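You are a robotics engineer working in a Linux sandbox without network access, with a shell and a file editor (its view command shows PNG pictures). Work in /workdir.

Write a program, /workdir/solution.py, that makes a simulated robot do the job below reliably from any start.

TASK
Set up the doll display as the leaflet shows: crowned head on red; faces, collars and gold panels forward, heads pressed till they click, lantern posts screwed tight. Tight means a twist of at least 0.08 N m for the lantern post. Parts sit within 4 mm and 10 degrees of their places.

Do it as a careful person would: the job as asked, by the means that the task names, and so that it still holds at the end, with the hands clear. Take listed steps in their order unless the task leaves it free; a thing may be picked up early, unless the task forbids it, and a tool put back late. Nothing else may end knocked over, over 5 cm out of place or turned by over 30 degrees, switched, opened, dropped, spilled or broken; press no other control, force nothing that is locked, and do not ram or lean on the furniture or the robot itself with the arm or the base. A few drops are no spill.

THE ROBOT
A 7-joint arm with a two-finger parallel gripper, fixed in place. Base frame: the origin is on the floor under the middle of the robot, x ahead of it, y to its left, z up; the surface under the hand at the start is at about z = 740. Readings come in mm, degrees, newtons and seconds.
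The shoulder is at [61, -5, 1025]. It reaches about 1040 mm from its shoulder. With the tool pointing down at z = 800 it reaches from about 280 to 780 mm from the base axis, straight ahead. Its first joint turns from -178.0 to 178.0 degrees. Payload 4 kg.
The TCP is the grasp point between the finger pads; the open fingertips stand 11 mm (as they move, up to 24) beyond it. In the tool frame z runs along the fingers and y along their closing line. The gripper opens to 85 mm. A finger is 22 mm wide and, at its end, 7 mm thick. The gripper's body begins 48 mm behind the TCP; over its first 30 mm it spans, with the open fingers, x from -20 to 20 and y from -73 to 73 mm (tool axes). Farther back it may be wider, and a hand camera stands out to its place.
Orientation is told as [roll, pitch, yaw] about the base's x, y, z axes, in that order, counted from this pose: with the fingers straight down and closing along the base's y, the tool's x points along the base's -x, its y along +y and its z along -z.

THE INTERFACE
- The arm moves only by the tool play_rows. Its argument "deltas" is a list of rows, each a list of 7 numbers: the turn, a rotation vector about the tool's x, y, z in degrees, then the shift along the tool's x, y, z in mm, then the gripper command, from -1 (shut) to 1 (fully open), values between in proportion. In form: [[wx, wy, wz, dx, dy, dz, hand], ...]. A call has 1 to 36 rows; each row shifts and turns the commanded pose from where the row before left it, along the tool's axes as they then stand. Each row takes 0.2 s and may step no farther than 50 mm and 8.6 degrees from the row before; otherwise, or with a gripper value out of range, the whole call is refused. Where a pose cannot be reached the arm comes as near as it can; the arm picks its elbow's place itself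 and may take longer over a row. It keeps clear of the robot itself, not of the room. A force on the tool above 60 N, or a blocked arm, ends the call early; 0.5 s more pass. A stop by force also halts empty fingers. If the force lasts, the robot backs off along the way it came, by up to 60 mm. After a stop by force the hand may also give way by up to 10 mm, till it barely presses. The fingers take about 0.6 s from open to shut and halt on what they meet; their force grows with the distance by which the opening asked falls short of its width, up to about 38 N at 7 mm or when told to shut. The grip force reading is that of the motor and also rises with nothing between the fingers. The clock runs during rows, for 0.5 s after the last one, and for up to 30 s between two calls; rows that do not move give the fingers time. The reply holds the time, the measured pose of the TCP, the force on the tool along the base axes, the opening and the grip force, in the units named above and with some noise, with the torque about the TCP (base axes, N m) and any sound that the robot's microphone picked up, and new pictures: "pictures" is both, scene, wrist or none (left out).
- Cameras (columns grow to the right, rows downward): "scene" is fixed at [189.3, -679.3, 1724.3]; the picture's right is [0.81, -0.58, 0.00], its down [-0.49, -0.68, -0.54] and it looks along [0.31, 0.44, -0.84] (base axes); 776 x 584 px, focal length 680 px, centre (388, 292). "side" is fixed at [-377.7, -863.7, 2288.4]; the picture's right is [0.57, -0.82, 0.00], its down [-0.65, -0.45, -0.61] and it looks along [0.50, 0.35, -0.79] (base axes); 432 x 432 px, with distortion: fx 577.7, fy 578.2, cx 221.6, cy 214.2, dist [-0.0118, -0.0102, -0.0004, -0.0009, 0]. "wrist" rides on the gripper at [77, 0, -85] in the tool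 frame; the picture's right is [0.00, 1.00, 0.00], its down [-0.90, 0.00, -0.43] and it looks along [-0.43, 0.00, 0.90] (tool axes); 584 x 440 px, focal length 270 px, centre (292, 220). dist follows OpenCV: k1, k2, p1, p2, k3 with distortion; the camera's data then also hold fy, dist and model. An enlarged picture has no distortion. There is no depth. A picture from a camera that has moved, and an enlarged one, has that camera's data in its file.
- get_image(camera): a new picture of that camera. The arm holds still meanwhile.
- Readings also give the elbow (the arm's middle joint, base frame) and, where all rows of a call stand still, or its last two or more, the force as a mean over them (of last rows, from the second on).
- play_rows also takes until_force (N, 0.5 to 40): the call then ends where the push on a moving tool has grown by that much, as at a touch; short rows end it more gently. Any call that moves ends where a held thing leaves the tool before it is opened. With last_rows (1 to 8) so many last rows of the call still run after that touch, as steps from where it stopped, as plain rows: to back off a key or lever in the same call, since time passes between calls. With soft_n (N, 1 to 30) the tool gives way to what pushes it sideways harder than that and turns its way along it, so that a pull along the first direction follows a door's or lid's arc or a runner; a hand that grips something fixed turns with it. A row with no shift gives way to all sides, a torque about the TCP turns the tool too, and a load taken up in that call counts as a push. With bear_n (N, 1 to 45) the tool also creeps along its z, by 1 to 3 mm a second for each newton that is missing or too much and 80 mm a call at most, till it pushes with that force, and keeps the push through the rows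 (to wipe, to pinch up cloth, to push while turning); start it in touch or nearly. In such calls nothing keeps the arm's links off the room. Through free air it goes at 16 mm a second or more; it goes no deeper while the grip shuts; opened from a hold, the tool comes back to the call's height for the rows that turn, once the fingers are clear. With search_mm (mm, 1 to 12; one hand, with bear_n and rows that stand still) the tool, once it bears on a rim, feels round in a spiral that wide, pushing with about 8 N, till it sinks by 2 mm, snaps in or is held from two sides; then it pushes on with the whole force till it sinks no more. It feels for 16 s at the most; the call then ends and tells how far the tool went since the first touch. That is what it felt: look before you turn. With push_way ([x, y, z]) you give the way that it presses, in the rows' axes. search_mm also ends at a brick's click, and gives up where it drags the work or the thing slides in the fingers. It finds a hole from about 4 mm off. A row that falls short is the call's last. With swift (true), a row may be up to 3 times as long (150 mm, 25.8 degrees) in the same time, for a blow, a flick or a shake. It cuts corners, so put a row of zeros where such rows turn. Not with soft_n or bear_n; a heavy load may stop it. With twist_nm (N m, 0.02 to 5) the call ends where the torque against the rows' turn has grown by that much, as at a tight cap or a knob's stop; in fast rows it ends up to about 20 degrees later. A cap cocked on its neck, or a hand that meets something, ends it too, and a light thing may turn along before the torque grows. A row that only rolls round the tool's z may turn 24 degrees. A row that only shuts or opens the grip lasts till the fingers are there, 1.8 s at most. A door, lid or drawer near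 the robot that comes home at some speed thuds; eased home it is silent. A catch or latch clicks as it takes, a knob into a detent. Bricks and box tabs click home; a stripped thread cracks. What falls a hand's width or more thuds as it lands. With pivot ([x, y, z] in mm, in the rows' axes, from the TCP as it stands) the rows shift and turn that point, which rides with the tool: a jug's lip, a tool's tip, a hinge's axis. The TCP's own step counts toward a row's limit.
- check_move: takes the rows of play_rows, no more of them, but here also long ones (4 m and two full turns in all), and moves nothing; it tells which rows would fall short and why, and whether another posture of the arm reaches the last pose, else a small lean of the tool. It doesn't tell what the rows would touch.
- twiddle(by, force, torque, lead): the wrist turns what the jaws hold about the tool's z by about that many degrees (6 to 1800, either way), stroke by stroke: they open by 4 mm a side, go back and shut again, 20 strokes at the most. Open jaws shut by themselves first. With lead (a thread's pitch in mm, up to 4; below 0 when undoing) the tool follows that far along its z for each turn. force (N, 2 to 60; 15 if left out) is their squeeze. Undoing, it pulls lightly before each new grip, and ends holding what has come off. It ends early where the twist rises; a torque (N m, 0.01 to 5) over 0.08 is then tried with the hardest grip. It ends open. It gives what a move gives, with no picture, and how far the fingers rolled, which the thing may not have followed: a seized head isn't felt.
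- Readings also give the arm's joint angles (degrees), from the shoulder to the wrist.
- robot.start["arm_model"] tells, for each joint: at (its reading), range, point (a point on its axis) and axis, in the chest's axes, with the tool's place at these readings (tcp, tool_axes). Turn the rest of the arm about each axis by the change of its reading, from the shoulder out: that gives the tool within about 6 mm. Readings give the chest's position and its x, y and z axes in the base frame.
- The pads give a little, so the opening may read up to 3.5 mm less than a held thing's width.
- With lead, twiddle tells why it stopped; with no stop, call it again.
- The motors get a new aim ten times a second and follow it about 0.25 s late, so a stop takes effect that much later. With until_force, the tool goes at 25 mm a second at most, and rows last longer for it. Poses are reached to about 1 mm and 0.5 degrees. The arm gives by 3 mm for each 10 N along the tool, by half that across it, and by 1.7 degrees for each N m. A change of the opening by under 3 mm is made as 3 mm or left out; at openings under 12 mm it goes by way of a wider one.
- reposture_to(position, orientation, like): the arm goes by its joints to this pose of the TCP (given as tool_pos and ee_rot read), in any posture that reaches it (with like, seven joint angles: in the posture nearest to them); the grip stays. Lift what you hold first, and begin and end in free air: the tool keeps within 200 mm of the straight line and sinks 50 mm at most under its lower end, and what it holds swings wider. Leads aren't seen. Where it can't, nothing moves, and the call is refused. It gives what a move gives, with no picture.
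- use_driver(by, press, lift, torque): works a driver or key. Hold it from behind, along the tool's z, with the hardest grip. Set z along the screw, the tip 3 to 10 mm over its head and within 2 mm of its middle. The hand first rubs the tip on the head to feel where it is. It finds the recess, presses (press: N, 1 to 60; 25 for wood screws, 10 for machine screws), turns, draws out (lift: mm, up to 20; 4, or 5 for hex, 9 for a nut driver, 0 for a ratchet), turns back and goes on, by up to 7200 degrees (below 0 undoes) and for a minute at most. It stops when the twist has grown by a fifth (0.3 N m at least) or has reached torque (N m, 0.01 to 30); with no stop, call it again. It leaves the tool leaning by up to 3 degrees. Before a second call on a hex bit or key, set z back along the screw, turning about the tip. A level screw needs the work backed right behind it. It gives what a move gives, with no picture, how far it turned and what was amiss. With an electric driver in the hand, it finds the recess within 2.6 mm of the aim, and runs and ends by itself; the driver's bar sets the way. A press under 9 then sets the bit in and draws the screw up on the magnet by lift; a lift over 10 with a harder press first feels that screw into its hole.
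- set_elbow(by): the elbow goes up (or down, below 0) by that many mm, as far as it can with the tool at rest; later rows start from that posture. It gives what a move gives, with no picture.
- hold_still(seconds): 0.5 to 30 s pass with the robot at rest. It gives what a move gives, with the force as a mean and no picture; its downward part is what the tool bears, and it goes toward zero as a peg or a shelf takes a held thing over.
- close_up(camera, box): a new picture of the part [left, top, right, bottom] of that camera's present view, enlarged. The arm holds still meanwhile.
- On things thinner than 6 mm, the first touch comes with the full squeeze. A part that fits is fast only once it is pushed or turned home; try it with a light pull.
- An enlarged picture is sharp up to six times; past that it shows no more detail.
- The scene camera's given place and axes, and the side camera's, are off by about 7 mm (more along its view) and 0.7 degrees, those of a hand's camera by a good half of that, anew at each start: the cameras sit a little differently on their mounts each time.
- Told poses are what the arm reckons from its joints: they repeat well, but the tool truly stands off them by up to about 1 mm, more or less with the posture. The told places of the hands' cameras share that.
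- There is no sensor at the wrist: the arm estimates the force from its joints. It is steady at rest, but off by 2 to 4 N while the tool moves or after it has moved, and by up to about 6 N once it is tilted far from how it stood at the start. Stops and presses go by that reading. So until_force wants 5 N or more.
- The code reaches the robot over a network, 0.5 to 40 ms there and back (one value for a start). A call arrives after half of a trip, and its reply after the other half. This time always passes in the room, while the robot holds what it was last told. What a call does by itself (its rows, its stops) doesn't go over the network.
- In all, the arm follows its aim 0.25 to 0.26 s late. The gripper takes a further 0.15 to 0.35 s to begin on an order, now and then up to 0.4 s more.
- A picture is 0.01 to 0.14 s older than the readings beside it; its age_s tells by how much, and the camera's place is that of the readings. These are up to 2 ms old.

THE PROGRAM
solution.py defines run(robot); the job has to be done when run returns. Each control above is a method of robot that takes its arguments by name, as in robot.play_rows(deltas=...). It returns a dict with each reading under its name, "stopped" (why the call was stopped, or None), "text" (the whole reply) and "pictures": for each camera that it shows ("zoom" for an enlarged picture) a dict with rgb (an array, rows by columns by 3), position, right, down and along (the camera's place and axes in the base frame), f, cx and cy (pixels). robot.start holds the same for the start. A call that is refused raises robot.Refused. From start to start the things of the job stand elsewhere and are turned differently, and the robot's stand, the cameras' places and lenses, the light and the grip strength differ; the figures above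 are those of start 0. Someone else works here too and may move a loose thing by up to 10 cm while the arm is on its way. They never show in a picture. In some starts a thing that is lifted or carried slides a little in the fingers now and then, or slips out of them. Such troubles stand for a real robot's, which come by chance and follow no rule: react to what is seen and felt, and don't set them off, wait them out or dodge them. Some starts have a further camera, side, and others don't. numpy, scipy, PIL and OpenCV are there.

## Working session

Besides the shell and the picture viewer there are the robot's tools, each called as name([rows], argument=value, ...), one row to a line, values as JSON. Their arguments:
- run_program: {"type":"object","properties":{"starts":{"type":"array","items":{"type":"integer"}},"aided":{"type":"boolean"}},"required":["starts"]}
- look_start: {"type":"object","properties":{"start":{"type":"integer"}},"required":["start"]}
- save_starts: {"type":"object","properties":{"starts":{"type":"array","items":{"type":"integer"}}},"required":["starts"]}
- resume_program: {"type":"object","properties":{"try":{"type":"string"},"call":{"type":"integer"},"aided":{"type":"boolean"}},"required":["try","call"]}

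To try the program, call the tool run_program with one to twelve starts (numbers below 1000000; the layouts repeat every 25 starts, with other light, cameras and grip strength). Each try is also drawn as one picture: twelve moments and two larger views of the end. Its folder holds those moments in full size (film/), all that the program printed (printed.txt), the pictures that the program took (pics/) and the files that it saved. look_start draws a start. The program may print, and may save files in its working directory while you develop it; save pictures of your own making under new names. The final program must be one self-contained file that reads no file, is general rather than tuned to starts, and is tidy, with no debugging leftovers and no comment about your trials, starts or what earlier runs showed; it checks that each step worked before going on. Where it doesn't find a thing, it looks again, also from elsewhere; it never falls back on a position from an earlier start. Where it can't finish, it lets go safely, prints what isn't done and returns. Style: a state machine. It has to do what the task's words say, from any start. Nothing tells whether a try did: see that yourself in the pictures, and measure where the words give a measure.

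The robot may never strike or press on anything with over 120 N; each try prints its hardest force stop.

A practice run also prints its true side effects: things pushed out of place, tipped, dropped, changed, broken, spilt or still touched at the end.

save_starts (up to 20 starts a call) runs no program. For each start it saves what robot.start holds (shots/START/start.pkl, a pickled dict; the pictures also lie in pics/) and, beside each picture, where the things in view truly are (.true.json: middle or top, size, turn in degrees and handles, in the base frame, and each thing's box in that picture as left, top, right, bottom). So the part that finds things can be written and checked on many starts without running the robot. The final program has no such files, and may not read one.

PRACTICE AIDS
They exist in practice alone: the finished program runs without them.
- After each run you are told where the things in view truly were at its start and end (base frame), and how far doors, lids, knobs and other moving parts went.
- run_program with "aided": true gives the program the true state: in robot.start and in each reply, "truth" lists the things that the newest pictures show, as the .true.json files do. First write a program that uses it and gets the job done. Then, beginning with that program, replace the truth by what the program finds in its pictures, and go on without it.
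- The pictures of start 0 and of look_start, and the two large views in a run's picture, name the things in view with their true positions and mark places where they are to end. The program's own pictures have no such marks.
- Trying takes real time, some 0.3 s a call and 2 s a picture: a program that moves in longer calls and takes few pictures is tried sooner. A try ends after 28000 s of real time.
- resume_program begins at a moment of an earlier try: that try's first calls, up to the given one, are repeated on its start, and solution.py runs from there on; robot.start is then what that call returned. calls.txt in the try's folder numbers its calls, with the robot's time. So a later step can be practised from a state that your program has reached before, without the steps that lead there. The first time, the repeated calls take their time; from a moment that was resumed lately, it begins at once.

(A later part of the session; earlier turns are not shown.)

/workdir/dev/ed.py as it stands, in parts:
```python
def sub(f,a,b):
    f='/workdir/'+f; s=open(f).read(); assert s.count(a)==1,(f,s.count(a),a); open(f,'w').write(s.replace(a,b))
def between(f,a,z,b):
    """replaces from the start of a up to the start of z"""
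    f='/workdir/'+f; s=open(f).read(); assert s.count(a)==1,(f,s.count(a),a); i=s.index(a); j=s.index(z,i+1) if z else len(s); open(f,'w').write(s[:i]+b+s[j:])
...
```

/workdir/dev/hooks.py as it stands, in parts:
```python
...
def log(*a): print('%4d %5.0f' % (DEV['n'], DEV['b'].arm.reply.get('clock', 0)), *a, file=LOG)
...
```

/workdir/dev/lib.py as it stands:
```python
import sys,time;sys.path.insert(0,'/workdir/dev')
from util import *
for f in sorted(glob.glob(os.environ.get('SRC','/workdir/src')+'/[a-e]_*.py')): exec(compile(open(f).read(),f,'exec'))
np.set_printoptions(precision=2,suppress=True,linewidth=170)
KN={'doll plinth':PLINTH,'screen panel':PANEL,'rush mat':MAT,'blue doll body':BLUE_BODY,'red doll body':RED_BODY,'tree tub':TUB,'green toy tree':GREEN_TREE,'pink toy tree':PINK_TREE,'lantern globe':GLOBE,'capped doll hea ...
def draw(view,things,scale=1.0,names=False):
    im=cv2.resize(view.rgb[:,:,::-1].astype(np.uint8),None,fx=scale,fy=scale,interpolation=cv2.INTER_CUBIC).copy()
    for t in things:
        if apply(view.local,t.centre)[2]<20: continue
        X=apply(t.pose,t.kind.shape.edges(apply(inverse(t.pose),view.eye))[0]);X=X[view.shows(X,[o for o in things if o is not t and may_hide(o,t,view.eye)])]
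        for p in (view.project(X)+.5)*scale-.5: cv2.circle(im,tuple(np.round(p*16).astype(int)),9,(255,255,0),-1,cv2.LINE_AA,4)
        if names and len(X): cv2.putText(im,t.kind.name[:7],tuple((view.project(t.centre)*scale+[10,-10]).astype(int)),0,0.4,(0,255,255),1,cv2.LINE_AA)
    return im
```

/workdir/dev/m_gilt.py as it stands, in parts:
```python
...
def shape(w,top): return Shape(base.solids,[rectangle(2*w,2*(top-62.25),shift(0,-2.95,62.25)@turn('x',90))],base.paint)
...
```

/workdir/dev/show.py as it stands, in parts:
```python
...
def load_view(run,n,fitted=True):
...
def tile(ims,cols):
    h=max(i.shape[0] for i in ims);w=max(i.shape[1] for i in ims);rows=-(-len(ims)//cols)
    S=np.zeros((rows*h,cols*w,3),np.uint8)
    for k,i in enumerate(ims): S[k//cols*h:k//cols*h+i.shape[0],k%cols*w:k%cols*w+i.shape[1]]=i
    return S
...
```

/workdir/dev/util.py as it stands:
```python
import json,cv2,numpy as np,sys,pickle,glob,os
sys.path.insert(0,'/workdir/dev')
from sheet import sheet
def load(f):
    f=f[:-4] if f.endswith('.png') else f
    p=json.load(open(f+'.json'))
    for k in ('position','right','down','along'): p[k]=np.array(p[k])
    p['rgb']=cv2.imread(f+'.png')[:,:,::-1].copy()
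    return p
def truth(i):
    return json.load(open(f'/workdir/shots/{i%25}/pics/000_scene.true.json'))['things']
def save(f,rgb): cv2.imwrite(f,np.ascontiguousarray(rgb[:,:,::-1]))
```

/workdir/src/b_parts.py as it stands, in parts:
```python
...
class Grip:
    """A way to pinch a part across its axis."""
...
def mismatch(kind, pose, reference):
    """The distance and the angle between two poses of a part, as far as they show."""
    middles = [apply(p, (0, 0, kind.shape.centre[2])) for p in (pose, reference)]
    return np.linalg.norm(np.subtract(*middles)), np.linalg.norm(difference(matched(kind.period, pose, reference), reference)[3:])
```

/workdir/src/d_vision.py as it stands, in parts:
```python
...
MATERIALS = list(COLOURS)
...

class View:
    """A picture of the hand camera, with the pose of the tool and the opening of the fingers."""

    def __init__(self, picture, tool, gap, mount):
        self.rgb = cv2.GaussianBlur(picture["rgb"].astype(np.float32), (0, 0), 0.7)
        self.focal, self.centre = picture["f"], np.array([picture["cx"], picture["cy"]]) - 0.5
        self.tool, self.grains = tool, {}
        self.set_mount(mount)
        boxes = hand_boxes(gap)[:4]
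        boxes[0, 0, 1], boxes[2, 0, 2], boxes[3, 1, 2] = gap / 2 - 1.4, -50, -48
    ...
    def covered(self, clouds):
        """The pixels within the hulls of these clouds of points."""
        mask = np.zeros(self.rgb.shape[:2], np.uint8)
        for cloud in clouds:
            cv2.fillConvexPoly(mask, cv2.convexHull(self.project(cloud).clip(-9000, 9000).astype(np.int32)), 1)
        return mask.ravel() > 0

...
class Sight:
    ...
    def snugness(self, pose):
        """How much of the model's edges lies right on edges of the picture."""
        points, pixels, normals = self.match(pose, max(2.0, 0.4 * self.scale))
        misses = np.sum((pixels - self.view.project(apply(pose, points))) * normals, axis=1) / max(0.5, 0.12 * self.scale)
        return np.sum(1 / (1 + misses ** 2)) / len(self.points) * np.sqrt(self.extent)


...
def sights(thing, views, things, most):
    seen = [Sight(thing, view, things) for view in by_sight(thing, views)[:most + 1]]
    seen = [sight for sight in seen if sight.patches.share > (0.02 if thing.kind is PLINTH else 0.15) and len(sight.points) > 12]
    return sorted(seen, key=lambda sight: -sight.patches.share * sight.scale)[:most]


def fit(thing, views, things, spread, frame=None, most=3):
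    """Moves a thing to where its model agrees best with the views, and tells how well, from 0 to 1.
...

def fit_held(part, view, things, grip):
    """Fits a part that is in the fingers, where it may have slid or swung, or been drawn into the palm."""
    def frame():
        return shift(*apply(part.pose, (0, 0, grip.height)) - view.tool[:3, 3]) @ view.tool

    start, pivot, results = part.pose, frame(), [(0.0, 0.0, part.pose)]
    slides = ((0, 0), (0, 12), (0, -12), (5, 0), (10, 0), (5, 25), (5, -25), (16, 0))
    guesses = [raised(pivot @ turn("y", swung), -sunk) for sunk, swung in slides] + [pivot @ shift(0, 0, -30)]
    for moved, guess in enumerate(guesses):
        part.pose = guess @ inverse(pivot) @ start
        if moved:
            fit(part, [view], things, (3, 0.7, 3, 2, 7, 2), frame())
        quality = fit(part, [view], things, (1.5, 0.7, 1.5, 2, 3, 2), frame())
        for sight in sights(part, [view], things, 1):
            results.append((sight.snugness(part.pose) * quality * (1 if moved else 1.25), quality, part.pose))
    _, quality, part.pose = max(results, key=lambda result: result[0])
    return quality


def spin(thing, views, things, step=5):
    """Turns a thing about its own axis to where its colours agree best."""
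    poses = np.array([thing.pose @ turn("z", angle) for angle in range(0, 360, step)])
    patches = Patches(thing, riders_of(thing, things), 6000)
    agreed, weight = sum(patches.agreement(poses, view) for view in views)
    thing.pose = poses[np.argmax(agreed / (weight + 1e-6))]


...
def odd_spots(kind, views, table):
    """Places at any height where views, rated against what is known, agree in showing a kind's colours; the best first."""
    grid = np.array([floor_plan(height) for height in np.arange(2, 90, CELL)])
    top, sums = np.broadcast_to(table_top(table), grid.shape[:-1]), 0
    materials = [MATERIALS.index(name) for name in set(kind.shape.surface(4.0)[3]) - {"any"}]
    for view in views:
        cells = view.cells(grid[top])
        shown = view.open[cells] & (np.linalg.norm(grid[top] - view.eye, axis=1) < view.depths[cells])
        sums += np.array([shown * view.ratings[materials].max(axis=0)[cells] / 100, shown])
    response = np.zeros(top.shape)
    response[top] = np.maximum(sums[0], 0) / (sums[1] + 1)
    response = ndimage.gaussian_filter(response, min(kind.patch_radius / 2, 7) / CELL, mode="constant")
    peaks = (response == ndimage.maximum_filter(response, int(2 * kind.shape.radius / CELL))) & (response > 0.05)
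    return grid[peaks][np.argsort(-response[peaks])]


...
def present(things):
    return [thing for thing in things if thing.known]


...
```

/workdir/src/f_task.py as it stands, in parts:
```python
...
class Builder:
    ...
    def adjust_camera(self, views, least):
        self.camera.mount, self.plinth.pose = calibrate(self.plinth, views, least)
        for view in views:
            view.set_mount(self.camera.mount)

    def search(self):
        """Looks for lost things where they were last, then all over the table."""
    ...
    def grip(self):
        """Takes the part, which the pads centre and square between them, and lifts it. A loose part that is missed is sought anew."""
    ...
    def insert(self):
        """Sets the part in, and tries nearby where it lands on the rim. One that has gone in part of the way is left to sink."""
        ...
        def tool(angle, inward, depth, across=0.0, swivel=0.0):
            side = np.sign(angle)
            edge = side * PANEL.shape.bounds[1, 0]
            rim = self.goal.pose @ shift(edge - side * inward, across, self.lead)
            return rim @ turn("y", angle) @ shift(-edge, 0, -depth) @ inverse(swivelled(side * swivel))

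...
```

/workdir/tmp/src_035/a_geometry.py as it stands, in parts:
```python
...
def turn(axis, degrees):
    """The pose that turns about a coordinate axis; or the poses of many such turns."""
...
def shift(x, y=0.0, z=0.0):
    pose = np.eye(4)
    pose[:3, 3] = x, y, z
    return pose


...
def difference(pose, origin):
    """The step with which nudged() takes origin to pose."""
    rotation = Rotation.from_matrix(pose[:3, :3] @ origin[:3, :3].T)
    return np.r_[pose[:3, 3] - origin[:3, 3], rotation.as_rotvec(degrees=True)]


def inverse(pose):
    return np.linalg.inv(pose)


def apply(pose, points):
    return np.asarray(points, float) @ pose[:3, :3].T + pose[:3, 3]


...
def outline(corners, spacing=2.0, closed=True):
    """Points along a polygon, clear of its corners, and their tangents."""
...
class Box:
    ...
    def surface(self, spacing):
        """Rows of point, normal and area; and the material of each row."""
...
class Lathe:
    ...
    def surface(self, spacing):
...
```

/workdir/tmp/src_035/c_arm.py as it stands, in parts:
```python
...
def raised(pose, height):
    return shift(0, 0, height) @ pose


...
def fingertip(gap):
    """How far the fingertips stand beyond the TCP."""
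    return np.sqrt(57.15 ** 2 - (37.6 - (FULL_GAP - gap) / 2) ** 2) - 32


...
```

```bash
cd /workdir; cat dev/show.py; cat dev/t_tumble.py; for s in 450 457 465 471 474; do ls runs/037_start$s/v | grep -v state | tail -3 | tr '\n' ' '; done
```

```text
"""show.py RUN cols scale n1 n2 ... : views with the model drawn over them (fitted poses where recorded)"""
from lib import *
KINDS={k.name:k for k in list(globals().values()) if isinstance(k,Kind)}
class FakeArm:
    def __init__(s,pose): s.pose=pose
def load_view(run,n,fitted=True):
    D=pickle.load(open('/workdir/runs/%s/v/%04d.pkl'%(run,n),'rb'));p=D['pic']
    v=View(dict(rgb=cv2.imdecode(p['jpg'],1),f=p['f'],cx=p['cx'],cy=p['cy']),D['pose'],D['gap'],D['mount']);v.set_tone(D['tone']);v.id=n;v.gap=D['gap']
    T=[Thing(KINDS[k],place) for k,place,h in D['world']];arm=FakeArm(D['pose'])
    for t,(k,place,h) in zip(T,D['world']): t.holder=None if h is None else arm if h=='arm' else T[h]
    v.fitted=[]
    f='/workdir/runs/%s/v/fits.pkl'%run
    if fitted and os.path.exists(f):
        for i,name,before,after in pickle.load(open(f,'rb')):
            if i==n:
                c=[t for t in T if t.known and t.kind.name==name]
                if c:
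                    t=min(c,key=lambda t:np.linalg.norm(t.pose[:3,3]-before[:3,3]));t.pose=after;v.fitted.append(t)
    return v,T
def tile(ims,cols):
    h=max(i.shape[0] for i in ims);w=max(i.shape[1] for i in ims);rows=-(-len(ims)//cols)
    S=np.zeros((rows*h,cols*w,3),np.uint8)
    for k,i in enumerate(ims): S[k//cols*h:k//cols*h+i.shape[0],k%cols*w:k%cols*w+i.shape[1]]=i
    return S
if __name__=='__main__':
    cols,scale=int(sys.argv[2]),float(sys.argv[3]);ims=[];run=sys.argv[1]
    for a in sys.argv[4:]:
        if '_start' in a: run=a;continue
        raw=a.endswith('r');n=int(a.rstrip('r'))
        v,T=load_view(run,n);im=draw(v,[] if raw else present(T),scale)
        cv2.putText(im,run[4:]+' '+str(n),(5,16),0,0.55,(0,255,255),1,cv2.LINE_AA);ims.append(im)
    cv2.imwrite('/tmp/s.png',tile(ims,cols))
from dry import *
def settle_pose(kind,pose):
    if kind is PANEL: return topple(pose)
    L=lean(pose);c=apply(pose,kind.shape.centre)
    to={'tub':0 if L<45 else 83.4 if L<125 else 180}.get(kind.name,0 if L<42 else 125 if L<165 else 180) if kind is not PANEL else 90
    ax=unit(np.cross(UP,pose[:3,2])+1e-6);P=nudged(pose,[0,0,0,*(ax*(to-L))])
    P=shift(*c-apply(P,kind.shape.centre))@P;return raised(P,TABLE_Z-apply(P,kind.shape.hull)[:,2].min())
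def topple(pose):
    pts=apply(pose,PANEL.shape.hull);low=pts[pts[:,2].argmin()];n=pose[:3,1]*np.sign(pose[2,1]+1e-9);P=pose
    if n[2]>.08:
        step=unit(np.cross(n,UP)+1e-9)*angle_between(n,UP);P=shift(*low)@motion([0,0,0,*step])@shift(*-low)@pose
    return raised(P,TABLE_Z-apply(P,PANEL.shape.hull)[:,2].min())
def search(self):
    for t,s in self.last_seen.items(): t.place=settle_pose(t.kind,s.pose);self.notes.append('(%d->%d z%d)'%(lean(s.pose),lean(t.place),t.centre[2]-740))
    self.last_seen.clear();return self.choose
Builder.search=search;Builder.inspect=lambda s:None
cases={'slot1':(14,-1),'slot2':(15,-1),'slot3':(16,-1),'rack':(16,-2),'stand':(16,180),'panel':(16,90),'panel0':(14,90),'body':(7,125),'body180':(6,180),'tub':(1,180)}
for name in sys.argv[1].split(','):
  for i in map(int,sys.argv[2:]):
    b=build(i);k,L=cases[name];rng=np.random.default_rng(i);t0=time.process_time()
    for j in b.jobs[:k+1]:
        j.part=next(p for p in b.parts if p.kind is j.kind and p not in [o.part for o in b.jobs])
        if j is not b.jobs[k]: j.part.holder,j.part.place,j.done,j.placed=b.plinth,j.seat,True,True
    for j in b.jobs[k+1:]: j.done=True
    p=b.jobs[k].part;others=[t for t in b.things if t is not p];tree=KDTree(Obstacles(others).points[:,:2]);p.holder=None
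    for _ in range(500):
        P=shift(*(b.plinth.pose[:3,3]+np.r_[rng.uniform(-260,260,2),0]))@turn('z',rng.uniform(0,360))@turn('x',L)@turn('z',rng.choice([0,180]) if p.kind is PANEL else rng.uniform(0,360))
        p.place=raised(P,TABLE_Z-apply(P,p.kind.shape.hull)[:,2].min())
        if tree.query(Obstacles([p]).points[:,:2])[0].min()>12 and inset(b.table,p.centre)>40 and 300<np.linalg.norm((p.centre-SHOULDER)[:2])<780: break
    if L==-1: p.holder,p.place=b.plinth,b.jobs[k].seat;p.pose=upended(p)
    if L==-2: p.holder,p.place=b.rack,RACK_SLOTS[1];p.pose=upended(p)
    r=np.linalg.norm((p.centre-SHOULDER)[:2]);import builtins;pr=builtins.print;builtins.print=lambda *a,**k:None
    b.run();builtins.print=pr;notes=[n if (c:=b.notes.count(n))==1 else '%s x%d'%(n,c) for n in dict.fromkeys(b.notes)]
    print(name,i,'ok' if b.jobs[k].done else 'FAIL','r %d cpu %d'%(r,time.process_time()-t0),'least',b.arm.robot.least[0],'|','; '.join(notes)[:200],flush=True)
0708.pkl end.pkl fits.pkl 0183.pkl end.pkl fits.pkl 0201.pkl end.pkl fits.pkl 0363.pkl end.pkl fits.pkl 0451.pkl end.pkl fits.pkl 
```

```bash
cd /workdir; python dev/show.py 037_start457 4 0.7 56 59 62 63 037_start474 102 105 108 109 037_start465 73 76 79 80 037_start471 251 254 257 258
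```

```text
(no output)
```

View /tmp/s.png

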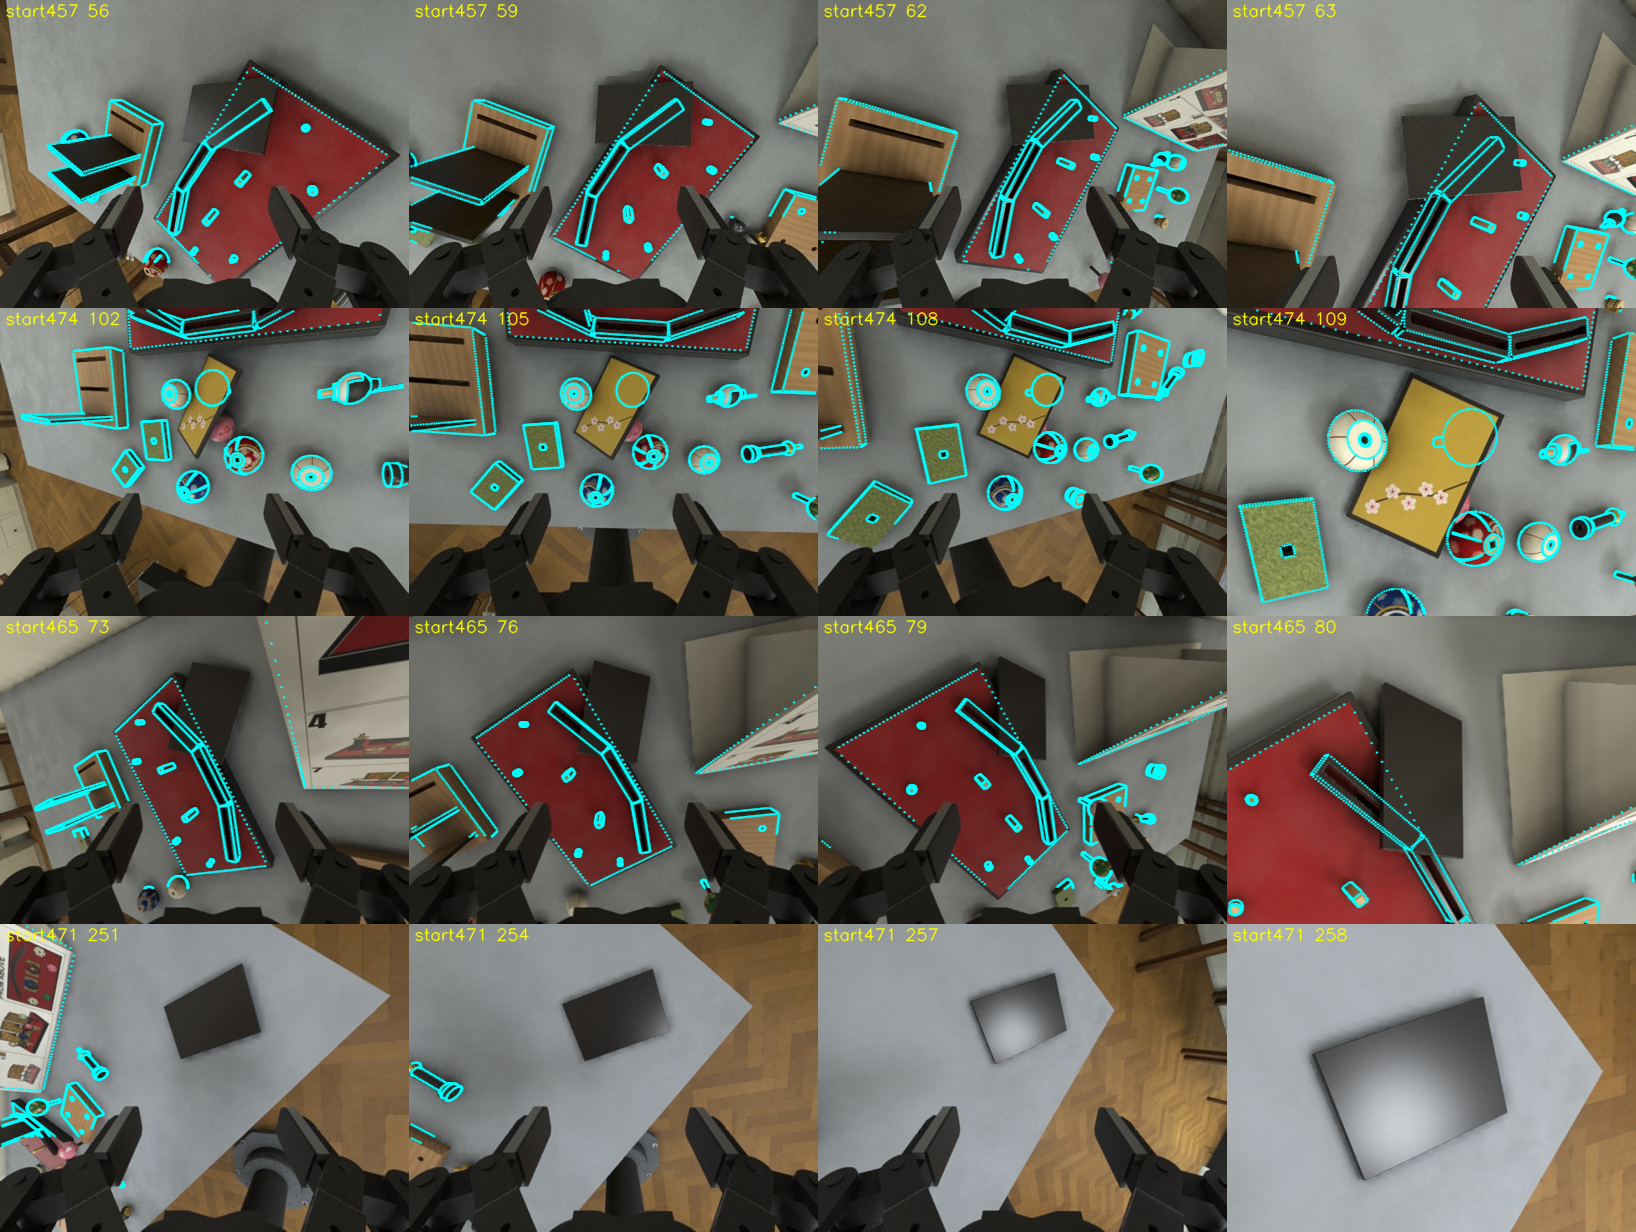

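```bash
cd /workdir/dev; cat > t_gain.py <<'EOF'
from show import *
import re
def cover(part,view):
    mats=[MATERIALS.index(n) for n in set(part.kind.shape.surface(4.0)[3])-{'any'}]
    m=view.covered([apply(part.pose,part.kind.shape.hull)])&view.open
    return view.ratings[mats][:,m].max(axis=0).astype(float).sum()/1e5
def trial(part, view, things, grip):
    def frame(): return shift(*apply(part.pose, (0, 0, grip.height)) - view.tool[:3, 3]) @ view.tool
    start, pivot = part.pose, frame();P0=part.place.copy()
    slides = ((0, 0), (0, 12), (0, -12), (5, 0), (10, 0), (5, 25), (5, -25), (16, 0))
    guesses = [raised(pivot @ turn("y", swung), -sunk) for sunk, swung in slides] + [pivot @ shift(0, 0, -30)]
    for moved, guess in enumerate(guesses):
        part.pose = guess @ inverse(pivot) @ start
        if moved: fit(part, [view], things, (3, 0.7, 3, 2, 7, 2), frame())
        q = fit(part, [view], things, (1.5, 0.7, 1.5, 2, 3, 2), frame())
        for sight in sights(part, [view], things, 1):
            s=sight.snugness(part.pose);d=apply(part.place,(0,0,grip.height))-apply(P0,(0,0,grip.height))
            print('  ',moved,'q %.2f snug %.1f score %.1f cover %.1f'%(q,s,q*s*(1 if moved else 1.25),cover(part,view)),d.round(1),difference(part.place,P0)[4].round(1))
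for a in sys.argv[1:]:
    run,n=a.split(':');v,T=load_view(run,int(n),False);p=[t for t in T if isinstance(t.holder,FakeArm)][0]
    h=apply(inverse(p.place),(0,0,fingertip(v.gap)-10))[2];print(a,p.kind.name);trial(p,v,present(T),Grip(h,v.gap,(10,)))
EOF
python t_gain.py 037_start465:47 037_start465:51 037_start471:104 037_start471:199; cd ..; grep -h "fit_held screen" runs/03[016]*/log.txt | cut -c1-120 | head -60
```

```text
037_start465:47 screen panel
   0 q 0.67 snug 4.9 score 4.1 cover 41.0 [0.4 0.6 0.9] 3.1
   1 q 0.65 snug 5.3 score 3.5 cover 41.5 [-0.1  0.5  1.1] 3.3
   2 q 0.91 snug 7.5 score 6.8 cover 15.3 [-4.5  0.  -1.8] -19.5
   3 q 0.74 snug 6.0 score 4.5 cover 36.9 [-2.8  0.   4. ] 1.4
   4 q 0.63 snug 6.1 score 3.9 cover 40.5 [-5.6  0.4  7. ] 4.3
   5 q 0.45 snug 5.2 score 2.3 cover 43.1 [ 0.7 -0.5  4.3] 16.0
   6 q 0.94 snug 9.1 score 8.5 cover 14.9 [-6.5 -0.  -0.9] -22.7
   7 q 0.60 snug 6.5 score 3.9 cover 39.1 [-9.2 -0.1 11.2] 4.8
   8 q 0.49 snug 3.3 score 1.6 cover 43.6 [  1.    0.1 -29.5] 10.9
037_start465:51 screen panel
   0 q 0.85 snug 5.8 score 6.2 cover 14.1 [-1.  -0.   0.7] -1.4
   1 q 0.79 snug 7.7 score 6.1 cover 36.6 [3.4 0.3 2.8] 19.5
   2 q 0.92 snug 8.3 score 7.6 cover 14.1 [-2.9  0.   2.1] -3.1
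   3 q 0.92 snug 8.4 score 7.8 cover 14.1 [-3.4 -0.   2.6] -3.1
   4 q 0.93 snug 8.1 score 7.5 cover 13.9 [-3.9 -0.1  3.2] -3.2
   5 q 0.79 snug 7.5 score 5.9 cover 36.8 [3.5 0.3 2.6] 19.4
   6 q 0.75 snug 8.3 score 6.3 cover 14.1 [-3.4 -0.   2.7] -3.1
   7 q 0.89 snug 7.7 score 6.8 cover 12.5 [-11.6  -0.1  10.9] -3.2
   8 q 0.17 snug 3.3 score 0.5 cover 0.9 [  2.1   0.2 -29. ] 3.4
037_start471:104 screen panel
   0 q 0.78 snug 8.8 score 8.6 cover 81.3 [-0.   0.2  1. ] -6.1
   1 q 0.83 snug 8.1 score 6.7 cover 81.4 [0.1 0.1 0.9] -6.4
   2 q 0.84 snug 7.6 score 6.3 cover 81.4 [0.3 0.2 0.5] -6.8
   3 q 0.82 snug 8.6 score 7.0 cover 81.3 [0.  0.2 1. ] -6.3
   4 q 0.79 snug 9.8 score 7.8 cover 81.3 [-0.1  0.3  1.2] -6.0
   5 q 0.82 snug 8.3 score 6.8 cover 81.3 [0.1 0.2 1. ] -6.3
   6 q 0.81 snug 8.9 score 7.3 cover 81.2 [0.  0.3 1.1] -6.2
   7 q 0.80 snug 9.4 score 7.6 cover 81.3 [-0.   0.3  1.2] -6.1
   8 q 0.47 snug 1.6 score 0.7 cover 80.8 [  2.9   0.8 -23.8] -10.7
037_start471:199 screen panel
   0 q 0.88 snug 9.6 score 10.6 cover 83.4 [-0.4  0.3 -0.2] -2.6
   1 q 0.89 snug 9.6 score 8.6 cover 83.4 [-0.4  0.3 -0.2] -2.7
   2 q 0.89 snug 9.6 score 8.6 cover 83.4 [-0.4  0.3 -0.2] -2.7
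   3 q 0.89 snug 9.6 score 8.6 cover 83.4 [-0.4  0.3 -0.2] -2.7
   4 q 0.89 snug 9.6 score 8.5 cover 83.4 [-0.4  0.3 -0.2] -2.7
   5 q 0.89 snug 9.6 score 8.5 cover 83.4 [-0.4  0.3 -0.2] -2.6
   6 q 0.89 snug 9.6 score 8.6 cover 83.4 [-0.4  0.3 -0.2] -2.7
   7 q 0.81 snug 9.4 score 7.6 cover 83.4 [0.2 0.3 0.4] -3.3
   8 q 0.53 snug 1.6 score 0.9 cover 82.3 [ -1.1   1.1 -24.2] 2.0
 457   703   fit_held screen panel q=0.69 view [457] moved [ 0.2 -0.   0.6  0.   0.3 -0.1]
 481   717   fit_held screen panel q=0.73 view [481] moved [-0.3 -0.9  1.1  0.3  0.  -0.1]
 489   760   fit_held screen panel q=0.66 view [489] moved [ 0.4  1.1  1.2 -0.5  0.5 -0.3]
 705  1104   fit_held screen panel q=0.71 view [705] moved [-0.2  0.   0.   0.1  0.1 -0.1]
 807  1249   fit_held screen panel q=0.87 view [807] moved [-0.6  0.4 -0.1 -0.2 -0.1  0. ]
 514   821   fit_held screen panel q=0.78 view [514] moved [-1.9 -0.   5.6 -0.1  0.  -0.1]
 517   823   fit_held screen panel q=0.8 view [517] moved [-0.   0.1  0.3 -0.1  0.1 -0. ]
 459   717   fit_held screen panel q=0.69 view [459] moved [ 0.   0.2  0.6 -0.2  0.1 -0. ]
```

```bash
cd /workdir/dev; cat > /tmp/o.py <<'EOF'
import sys;sys.path.insert(0,'/workdir/dev')
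from show import *
v,T=load_view('037_start465',47,False);p=[t for t in T if isinstance(t.holder,FakeArm)][0]
a=draw(v,[p],1.4)
h=108
fr=lambda: shift(*apply(p.pose,(0,0,h))-v.tool[:3,3])@v.tool
P=p.place.copy()
for k in range(4):
    p.place=P.copy();q=fit(p,[v],present(T),(1.5,.7,1.5,2,3,2),fr());print(q,difference(p.place,P).round(1))
b=draw(v,[p],1.4)
cv2.imwrite('/tmp/s.png',tile([a,b],2))
EOF
python /tmp/o.py
```

```text
0.6716679754786959 [ 6.2  5.7  2.6 -2.1  3.1 -2.1]
0.6930562726403987 [ 6.   6.7  2.6 -2.7  3.  -2.7]
0.6839246471858924 [ 5.8  7.1  3.2 -2.9  3.  -2.3]
0.6640620191397396 [ 6.1  5.7  2.7 -2.1  3.1 -2.2]
```

View /tmp/s.png

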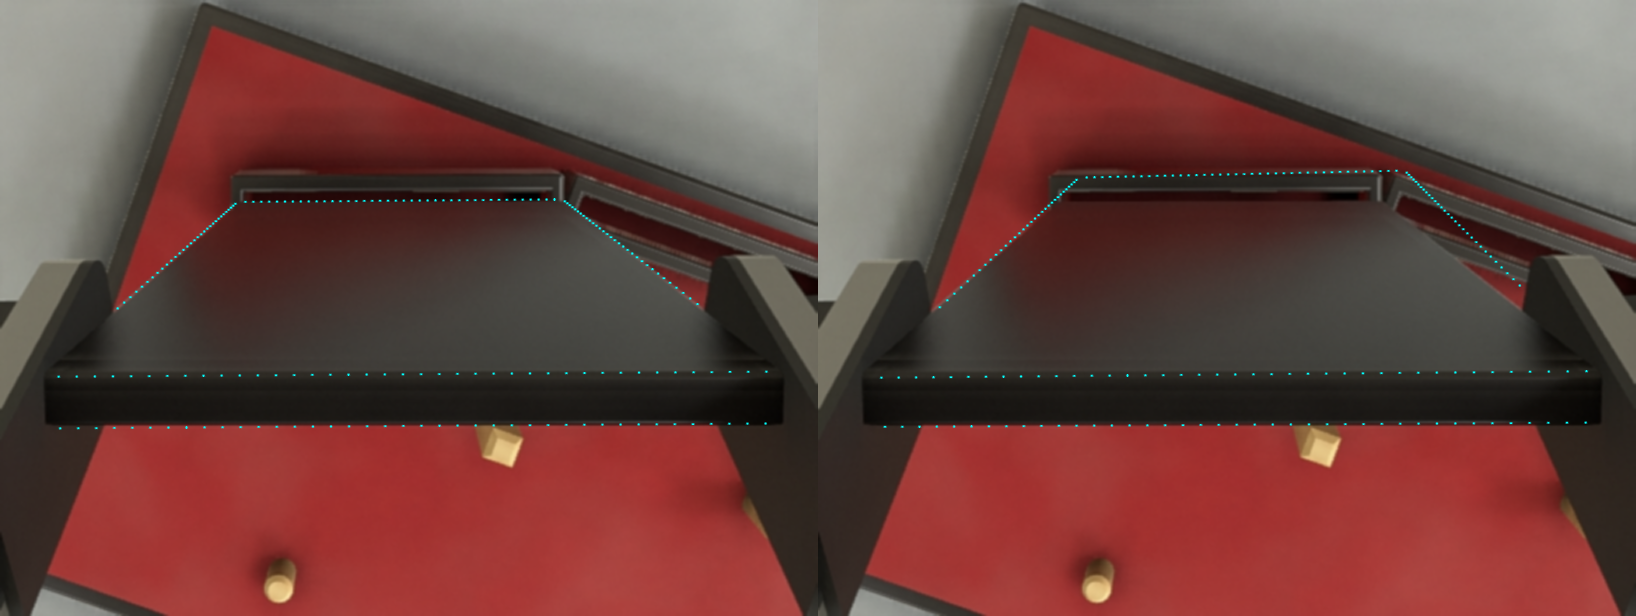

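```bash
cd /workdir; cat > /tmp/e.py <<'EOF'
import sys;sys.path.insert(0,'dev')
from ed import *
between(D,'def fit_held(','def spin(','''def coverage(thing, view):
    """How many pixels of a thing's colours lie within its outline."""
    within = view.covered([apply(thing.pose, thing.kind.shape.hull)]) & view.open
    return np.maximum(view.ratings[palette(thing.kind)][:, within].max(axis=0), 0).sum() / 100


def fit_held(part, view, things, grip):
    """Fits a part that is in the fingers, where it may have slid or swung, or been drawn into the palm."""
    def frame():
        return shift(*apply(part.pose, (0, 0, grip.height)) - view.tool[:3, 3]) @ view.tool

    start, pivot, results = part.pose, frame(), [(0.0, 0.0, part.pose)]
    tight, near, wide = (0.25,) * 6, (1.5, 0.7, 1.5, 2, 3, 2), (3, 0.7, 3, 2, 7, 2)
    slides = ((0, 12), (0, -12), (5, 0), (10, 0), (5, 25), (5, -25), (16, 0))
    moves = [raised(pivot @ turn("y", swung), -sunk) for sunk, swung in slides] + [pivot @ shift(0, 0, -30)]
    for guess, spreads, odds in [(pivot, [tight], 1.25), (pivot, [near], 1.25)] + [(move, [wide, near], 1) for move in moves]:
        part.pose = guess @ inverse(pivot) @ start
        for spread in spreads:
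            quality = fit(part, [view], things, spread, frame())
        for sight in sights(part, [view], things, 1):
            results.append((odds * quality * sight.snugness(part.pose) * coverage(part, view) ** 0.7, quality, part.pose))
    _, quality, part.pose = max(results, key=lambda result: result[0])
    return quality


''')
sub(D,'''class View:
''','''def palette(kind):
    """The numbers of a kind's materials."""
    return [MATERIALS.index(name) for name in set(kind.shape.surface(4.0)[3]) - {"any"}]


class View:
''')
sub(D,'''    materials = [MATERIALS.index(name) for name in set(kind.shape.surface(4.0)[3]) - {"any"}]
    for view in views:
        cells = view.cells(grid[top])''','''    for view in views:
        cells = view.cells(grid[top])''')
sub(D,'view.ratings[materials].max(axis=0)[cells] / 100, shown','view.ratings[palette(kind)].max(axis=0)[cells] / 100, shown')
EOF
cp -r src tmp/src_037; python /tmp/e.py; cat dev/ed.py; cat dev/lib.py | head -30; cat > dev/t_held2.py <<'EOF'
"""compares the present fit_held with the fits recorded in the runs"""
from show import *
import re
for run in sys.argv[1:]:
    out=[];N=0
    for line in open('/workdir/runs/%s/log.txt'%run):
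        m=re.search(r'fit_held (.*) q=([0-9.]*) view \[(\d+)\]',line)
        if not m: continue
        n=int(m[3]);v,T=load_view(run,n,True);old=[t for t in T if isinstance(t.holder,FakeArm)][0].place.copy()
        v,T=load_view(run,n,False);p=[t for t in T if isinstance(t.holder,FakeArm)][0];N+=1
        before=p.place.copy();h=apply(inverse(p.place),(0,0,fingertip(v.gap)-10))[2]
        q=fit_held(p,v,present(T),Grip(h,v.gap,(10,)))
        d=p.place[:3,3]-old[:3,3];a=mismatch(p.kind,p.place,old)[1]
        if np.linalg.norm(d)>1 or abs(a)>2.5 or q<.5: out.append('%d %s q%.2f(%s) new-old %s %.0f; old-plan %s'%(n,m[1],q,m[2],d.round(1),a,(old[:3,3]-before[:3,3]).round(1)))
    print(run,N,*out,sep='\n   ',flush=True)
EOF
cd dev; (time python t_held2.py 037_start465 037_start471 036_start200 036_start202 036_start204 036_start205 036_start207 > /tmp/h1.txt) 2>&1 | grep real & python t_held2.py 036_start208 036_start210 036_start212 036_start215 036_start217 036_start221 036_start223 > /tmp/h2.txt; wait; cat /tmp/h1.txt /tmp/h2.txt
```

```text
def sub(f,a,b):
    f='/workdir/'+f; s=open(f).read(); assert s.count(a)==1,(f,s.count(a),a); open(f,'w').write(s.replace(a,b))
def between(f,a,z,b):
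    """replaces from the start of a up to the start of z"""
    f='/workdir/'+f; s=open(f).read(); assert s.count(a)==1,(f,s.count(a),a); i=s.index(a); j=s.index(z,i+1) if z else len(s); open(f,'w').write(s[:i]+b+s[j:])
A,B,C,D,E,F=['src/%s.py'%n for n in 'a_geometry b_parts c_arm d_vision e_plan f_task'.split()]
import sys,time;sys.path.insert(0,'/workdir/dev')
from util import *
for f in sorted(glob.glob(os.environ.get('SRC','/workdir/src')+'/[a-e]_*.py')): exec(compile(open(f).read(),f,'exec'))
np.set_printoptions(precision=2,suppress=True,linewidth=170)
KN={'doll plinth':PLINTH,'screen panel':PANEL,'rush mat':MAT,'blue doll body':BLUE_BODY,'red doll body':RED_BODY,'tree tub':TUB,'green toy tree':GREEN_TREE,'pink toy tree':PINK_TREE,'lantern globe':GLOBE,'capped doll head':CAPPED_HEAD,'lantern post':POST}
def draw(view,things,scale=1.0,names=False):
    im=cv2.resize(view.rgb[:,:,::-1].astype(np.uint8),None,fx=scale,fy=scale,interpolation=cv2.INTER_CUBIC).copy()
    for t in things:
        if apply(view.local,t.centre)[2]<20: continue
        X=apply(t.pose,t.kind.shape.edges(apply(inverse(t.pose),view.eye))[0]);X=X[view.shows(X,[o for o in things if o is not t and may_hide(o,t,view.eye)])]
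        for p in (view.project(X)+.5)*scale-.5: cv2.circle(im,tuple(np.round(p*16).astype(int)),9,(255,255,0),-1,cv2.LINE_AA,4)
        if names and len(X): cv2.putText(im,t.kind.name[:7],tuple((view.project(t.centre)*scale+[10,-10]).astype(int)),0,0.4,(0,255,255),1,cv2.LINE_AA)
    return im
real	2m45.773s
037_start465
   2
   47 screen panel q0.86(0.91) new-old [35.8  0.8 21.8] 19; old-plan [-36.1  -0.4 -21.7]
   51 screen panel q0.81(0.93) new-old [43.2  0.7 24.2] 23; old-plan [-7.8  0.  -1.6]
037_start471
   4
036_start200
   15
036_start202
   15
036_start204
   16
036_start205
   15
   398 green tree q0.60(0.28) new-old [-19.   -0.2 -26.8] 24; old-plan [11.8 -0.2 -6.1]
   402 green tree q0.48(0.43) new-old [ 32.    1.  -29.4] 27; old-plan [-30.4  -1.2  -0.1]
   405 green tree q0.71(0.49) new-old [ 15.2   1.  -23.2] 10; old-plan [ 0.3  0.  -0.5]
036_start207
   25
   606 green tree q0.63(0.4) new-old [ 24.9   0.4 -24.6] 20; old-plan [-31.4   0.   -7. ]
   610 green tree q0.78(0.45) new-old [  4.8   0.5 -24.9] 4; old-plan [ 6.4 -0.1  0.8]
   613 green tree q0.60(0.59) new-old [ 1.4 -0.  -2.2] 0; old-plan [ 8.8  0.  -1.4]
   623 green tree q0.45(0.46) new-old [ 0.1 -0.  -0.3] 0; old-plan [-0.5 -0.  -0. ]
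036_start208
   14
036_start210
   17
036_start212
   16
036_start215
   16
   474 green tree q0.76(0.75) new-old [7.8 1.1 0.4] 9; old-plan [-0.1 -0.7 -0.4]
   514 screen panel q0.74(0.78) new-old [ 2.1  0.6 -3.5] 0; old-plan [-1.9 -0.   5.6]
036_start217
   14
036_start221
   15
036_start223
   16
   402 lantern globe q0.50(0.5) new-old [-0. -0. -0.] 0; old-plan [-0.3 -0.4  0.3]
```

```bash
cd /workdir/dev; cat > t_gain.py <<'EOF'
from show import *
def trial(part, view, things, grip):
    def frame(): return shift(*apply(part.pose, (0, 0, grip.height)) - view.tool[:3, 3]) @ view.tool
    start, pivot = part.pose, frame();P0=part.place.copy();ims=[]
    tight, near, wide = (0.25,) * 6, (1.5, 0.7, 1.5, 2, 3, 2), (3, 0.7, 3, 2, 7, 2)
    slides = ((0, 12), (0, -12), (5, 0), (10, 0), (5, 25), (5, -25), (16, 0))
    moves = [raised(pivot @ turn("y", swung), -sunk) for sunk, swung in slides] + [pivot @ shift(0, 0, -30)]
    for k,(guess, spreads, odds) in enumerate([(pivot, [tight], 1.25), (pivot, [near], 1.25)] + [(move, [wide, near], 1) for move in moves]):
        part.pose = guess @ inverse(pivot) @ start
        for spread in spreads: q = fit(part, [view], things, spread, frame())
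        for sight in sights(part, [view], things, 1):
            s=sight.snugness(part.pose);d=apply(part.place,(0,0,grip.height))-apply(P0,(0,0,grip.height));c=coverage(part,view)
            print('  ',k,'q %.2f snug %.1f cover %.0f score %.1f'%(q,s,c,q*s*odds*(c/1e4)**.7),d.round(1),difference(part.place,P0)[3:].round(1))
        ims.append(draw(view,[part],.6))
    return ims[:5]
ims=[]
for a in sys.argv[1:]:
    run,n=a.split(':');v,T=load_view(run,int(n),False);p=[t for t in T if isinstance(t.holder,FakeArm)][0]
    h=apply(inverse(p.place),(0,0,fingertip(v.gap)-10))[2];print(a,p.kind.name);ims+=trial(p,v,present(T),Grip(h,v.gap,(10,)))
cv2.imwrite('/tmp/s.png',tile(ims,5))
EOF
python t_gain.py 036_start215:474 036_start215:474 036_start215:514 036_start215:514; grep -A8 "view \[474\]" ../runs/036_start215/log.txt | cut -c1-150
```

```text
036_start215:474 green tree
   0 q 0.71 snug 3.1 cover 50235 score 8.4 [-0.  -0.2 -0.1] [-0. -0. -0.]
   1 q 0.73 snug 4.0 cover 50439 score 11.4 [ 0.1 -0.3 -0.4] [ 0.6 -0.2  0.1]
   2 q 0.76 snug 4.2 cover 51373 score 10.1 [ 0.8 -0.1 -0.4] [-0.7  8.8 -0. ]
   3 q 0.79 snug 3.9 cover 50373 score 9.7 [-0.9 -0.2 -0.5] [ -0.2 -12.7  -0.1]
   4 q 0.74 snug 3.0 cover 50922 score 7.0 [-0.5 -0.1  0.8] [-0.7  9.7 -0.1]
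   5 q 0.67 snug 3.4 cover 50381 score 7.2 [-2.6 -0.2  2.6] [-0.8 11.3  0. ]
   6 q 0.70 snug 4.0 cover 52748 score 8.9 [ 2.  -0.2 -0.5] [-0.4 26.1  0. ]
   7 q 0.79 snug 3.4 cover 50424 score 8.4 [-1.7 -0.3 -0.7] [ -0.1 -23.4  -0.1]
   8 q 0.58 snug 1.6 cover 41369 score 2.5 [-7.7  0.3 14.8] [-0.1  9.5  0. ]
   9 q 0.52 snug 1.8 cover 52879 score 3.0 [ 11.8  -0.2 -19.7] [-0.8  7.8 -0. ]
036_start215:474 green tree
   0 q 0.72 snug 3.1 cover 50235 score 8.5 [-0.  -0.2 -0.1] [-0. -0. -0.]
   1 q 0.75 snug 4.1 cover 50439 score 11.9 [ 0.1 -0.3 -0.3] [ 0.5 -0.2  0.1]
   2 q 0.76 snug 4.2 cover 51410 score 9.9 [ 0.7 -0.2 -0.3] [-0.7  8.8 -0. ]
   3 q 0.83 snug 3.8 cover 50373 score 9.8 [-0.6 -0.2 -0.6] [ -0.2 -11.1  -0. ]
   4 q 0.76 snug 4.0 cover 51307 score 9.6 [ 0.7 -0.2 -0.2] [-0.8  8.9 -0. ]
   5 q 0.70 snug 3.3 cover 50622 score 7.2 [-1.3 -0.1  1.5] [-0.7 10.3 -0. ]
   6 q 0.70 snug 4.0 cover 52674 score 8.9 [ 2.  -0.2 -0.5] [-0.4 25.3  0.1]
   7 q 0.79 snug 3.8 cover 50616 score 9.3 [-1.6 -0.2 -0.9] [ -0.1 -23.7  -0.1]
   8 q 0.58 snug 1.9 cover 42042 score 3.1 [-7.3  0.1 13.8] [-0.4  9.6 -0. ]
   9 q 0.53 snug 1.8 cover 50715 score 2.9 [ 11.4  -0.2 -21.3] [-1.  -3.4 -0.2]
036_start215:514 screen panel
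   0 q 0.47 snug 3.8 cover 37246 score 5.5 [ 0.1 -0.   0.1] [0. 0. 0.]
   1 q 0.71 snug 6.9 cover 36269 score 15.0 [1.1 0.3 2.4] [-1.1  0.6 -1. ]
   2 q 0.78 snug 8.0 cover 34960 score 15.0 [-1.9 -0.3  5.4] [-0.1  0.  -0.1]
   3 q 0.74 snug 5.4 cover 15214 score 5.3 [-2.6 -0.  -0.2] [  0.1 -19.3   0.1]
   4 q 0.78 snug 8.1 cover 34916 score 15.2 [-1.9 -0.3  5.5] [-0.1  0.  -0.1]
   5 q 0.72 snug 7.0 cover 34177 score 12.0 [-4.1  0.   8.5] [-0.   1.3 -0. ]
   6 q 0.42 snug 3.8 cover 40747 score 4.2 [ 0.6 -0.5  7.2] [ 3.3 16.1  4. ]
   7 q 0.83 snug 8.2 cover 14856 score 9.0 [-6.4 -0.1  3.8] [  0.4 -19.2   0.3]
   8 q 0.62 snug 5.5 cover 36478 score 8.5 [-6.7  0.1 12.2] [-0.7  3.8 -0.4]
   9 q 0.46 snug 3.8 cover 50639 score 5.5 [  1.5   0.1 -29.6] [-0.9 11.3 -0.5]
036_start215:514 screen panel
   0 q 0.46 snug 3.8 cover 37246 score 5.4 [ 0.1 -0.   0.1] [0. 0. 0.]
   1 q 0.73 snug 6.7 cover 36293 score 15.3 [1.1 0.3 2.3] [-1.1  0.6 -1. ]
   2 q 0.77 snug 8.0 cover 34960 score 14.9 [-1.9 -0.3  5.4] [-0.1  0.  -0.1]
   3 q 0.86 snug 6.2 cover 14856 score 7.0 [-4.6 -0.   1.9] [  0.  -19.3   0.1]
   4 q 0.77 snug 8.1 cover 34922 score 15.0 [-2.1 -0.1  5.8] [-0.1  0.  -0. ]
   5 q 0.66 snug 7.2 cover 34933 score 11.4 [-4.2 -0.1  8.8] [-0.3  1.8 -0.3]
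   6 q 0.57 snug 5.7 cover 37898 score 8.3 [-1.  -0.3  5.5] [0.8 3.  0.7]
   7 q 0.86 snug 7.9 cover 14856 score 8.9 [-5.7 -0.   3. ] [  0.1 -19.2   0.1]
   8 q 0.62 snug 5.5 cover 36480 score 8.4 [-6.8  0.1 12.3] [-0.6  3.9 -0.4]
   9 q 0.46 snug 3.8 cover 50613 score 5.5 [  1.5   0.1 -29.6] [-0.9 11.3 -0.6]
 474   770   fit_held green tree q=0.75 view [474] moved [-0.1 -0.7 -0.4  0.6 -0.2  0.1]
 474   770 == insert green tree
 475   770     play_ 14.0 [ 0.  -0.8 19.2 -0.1  0.2  0.1] F [-0.7, -0.1, 1.4] Tz 0.06 gap 39.6 q3 -8.9   
 477   773     play_ 7.0 [-0.3 -0.2  1.1 -0.1 -0.3  0. ] F [-2.8, -1.4, 6.5] Tz 0.11 gap 39.6 q3 -9.0   
 477   776 == release green tree
 478   776     play_   F [-0.4, -1.2, 0.4] Tz 0.12 gap 53.2 q3 -9.0   
 479   778 == verify green tree
 480   778   fit plinth q=0.73 view [480] moved [-0.1  0.1  0.  -0.  -0.   0. ]
 481   778   fit green tree q=0.89 view [481] moved [-0.4 -0.6  0.4 -0.  -0.  -0. ]
```

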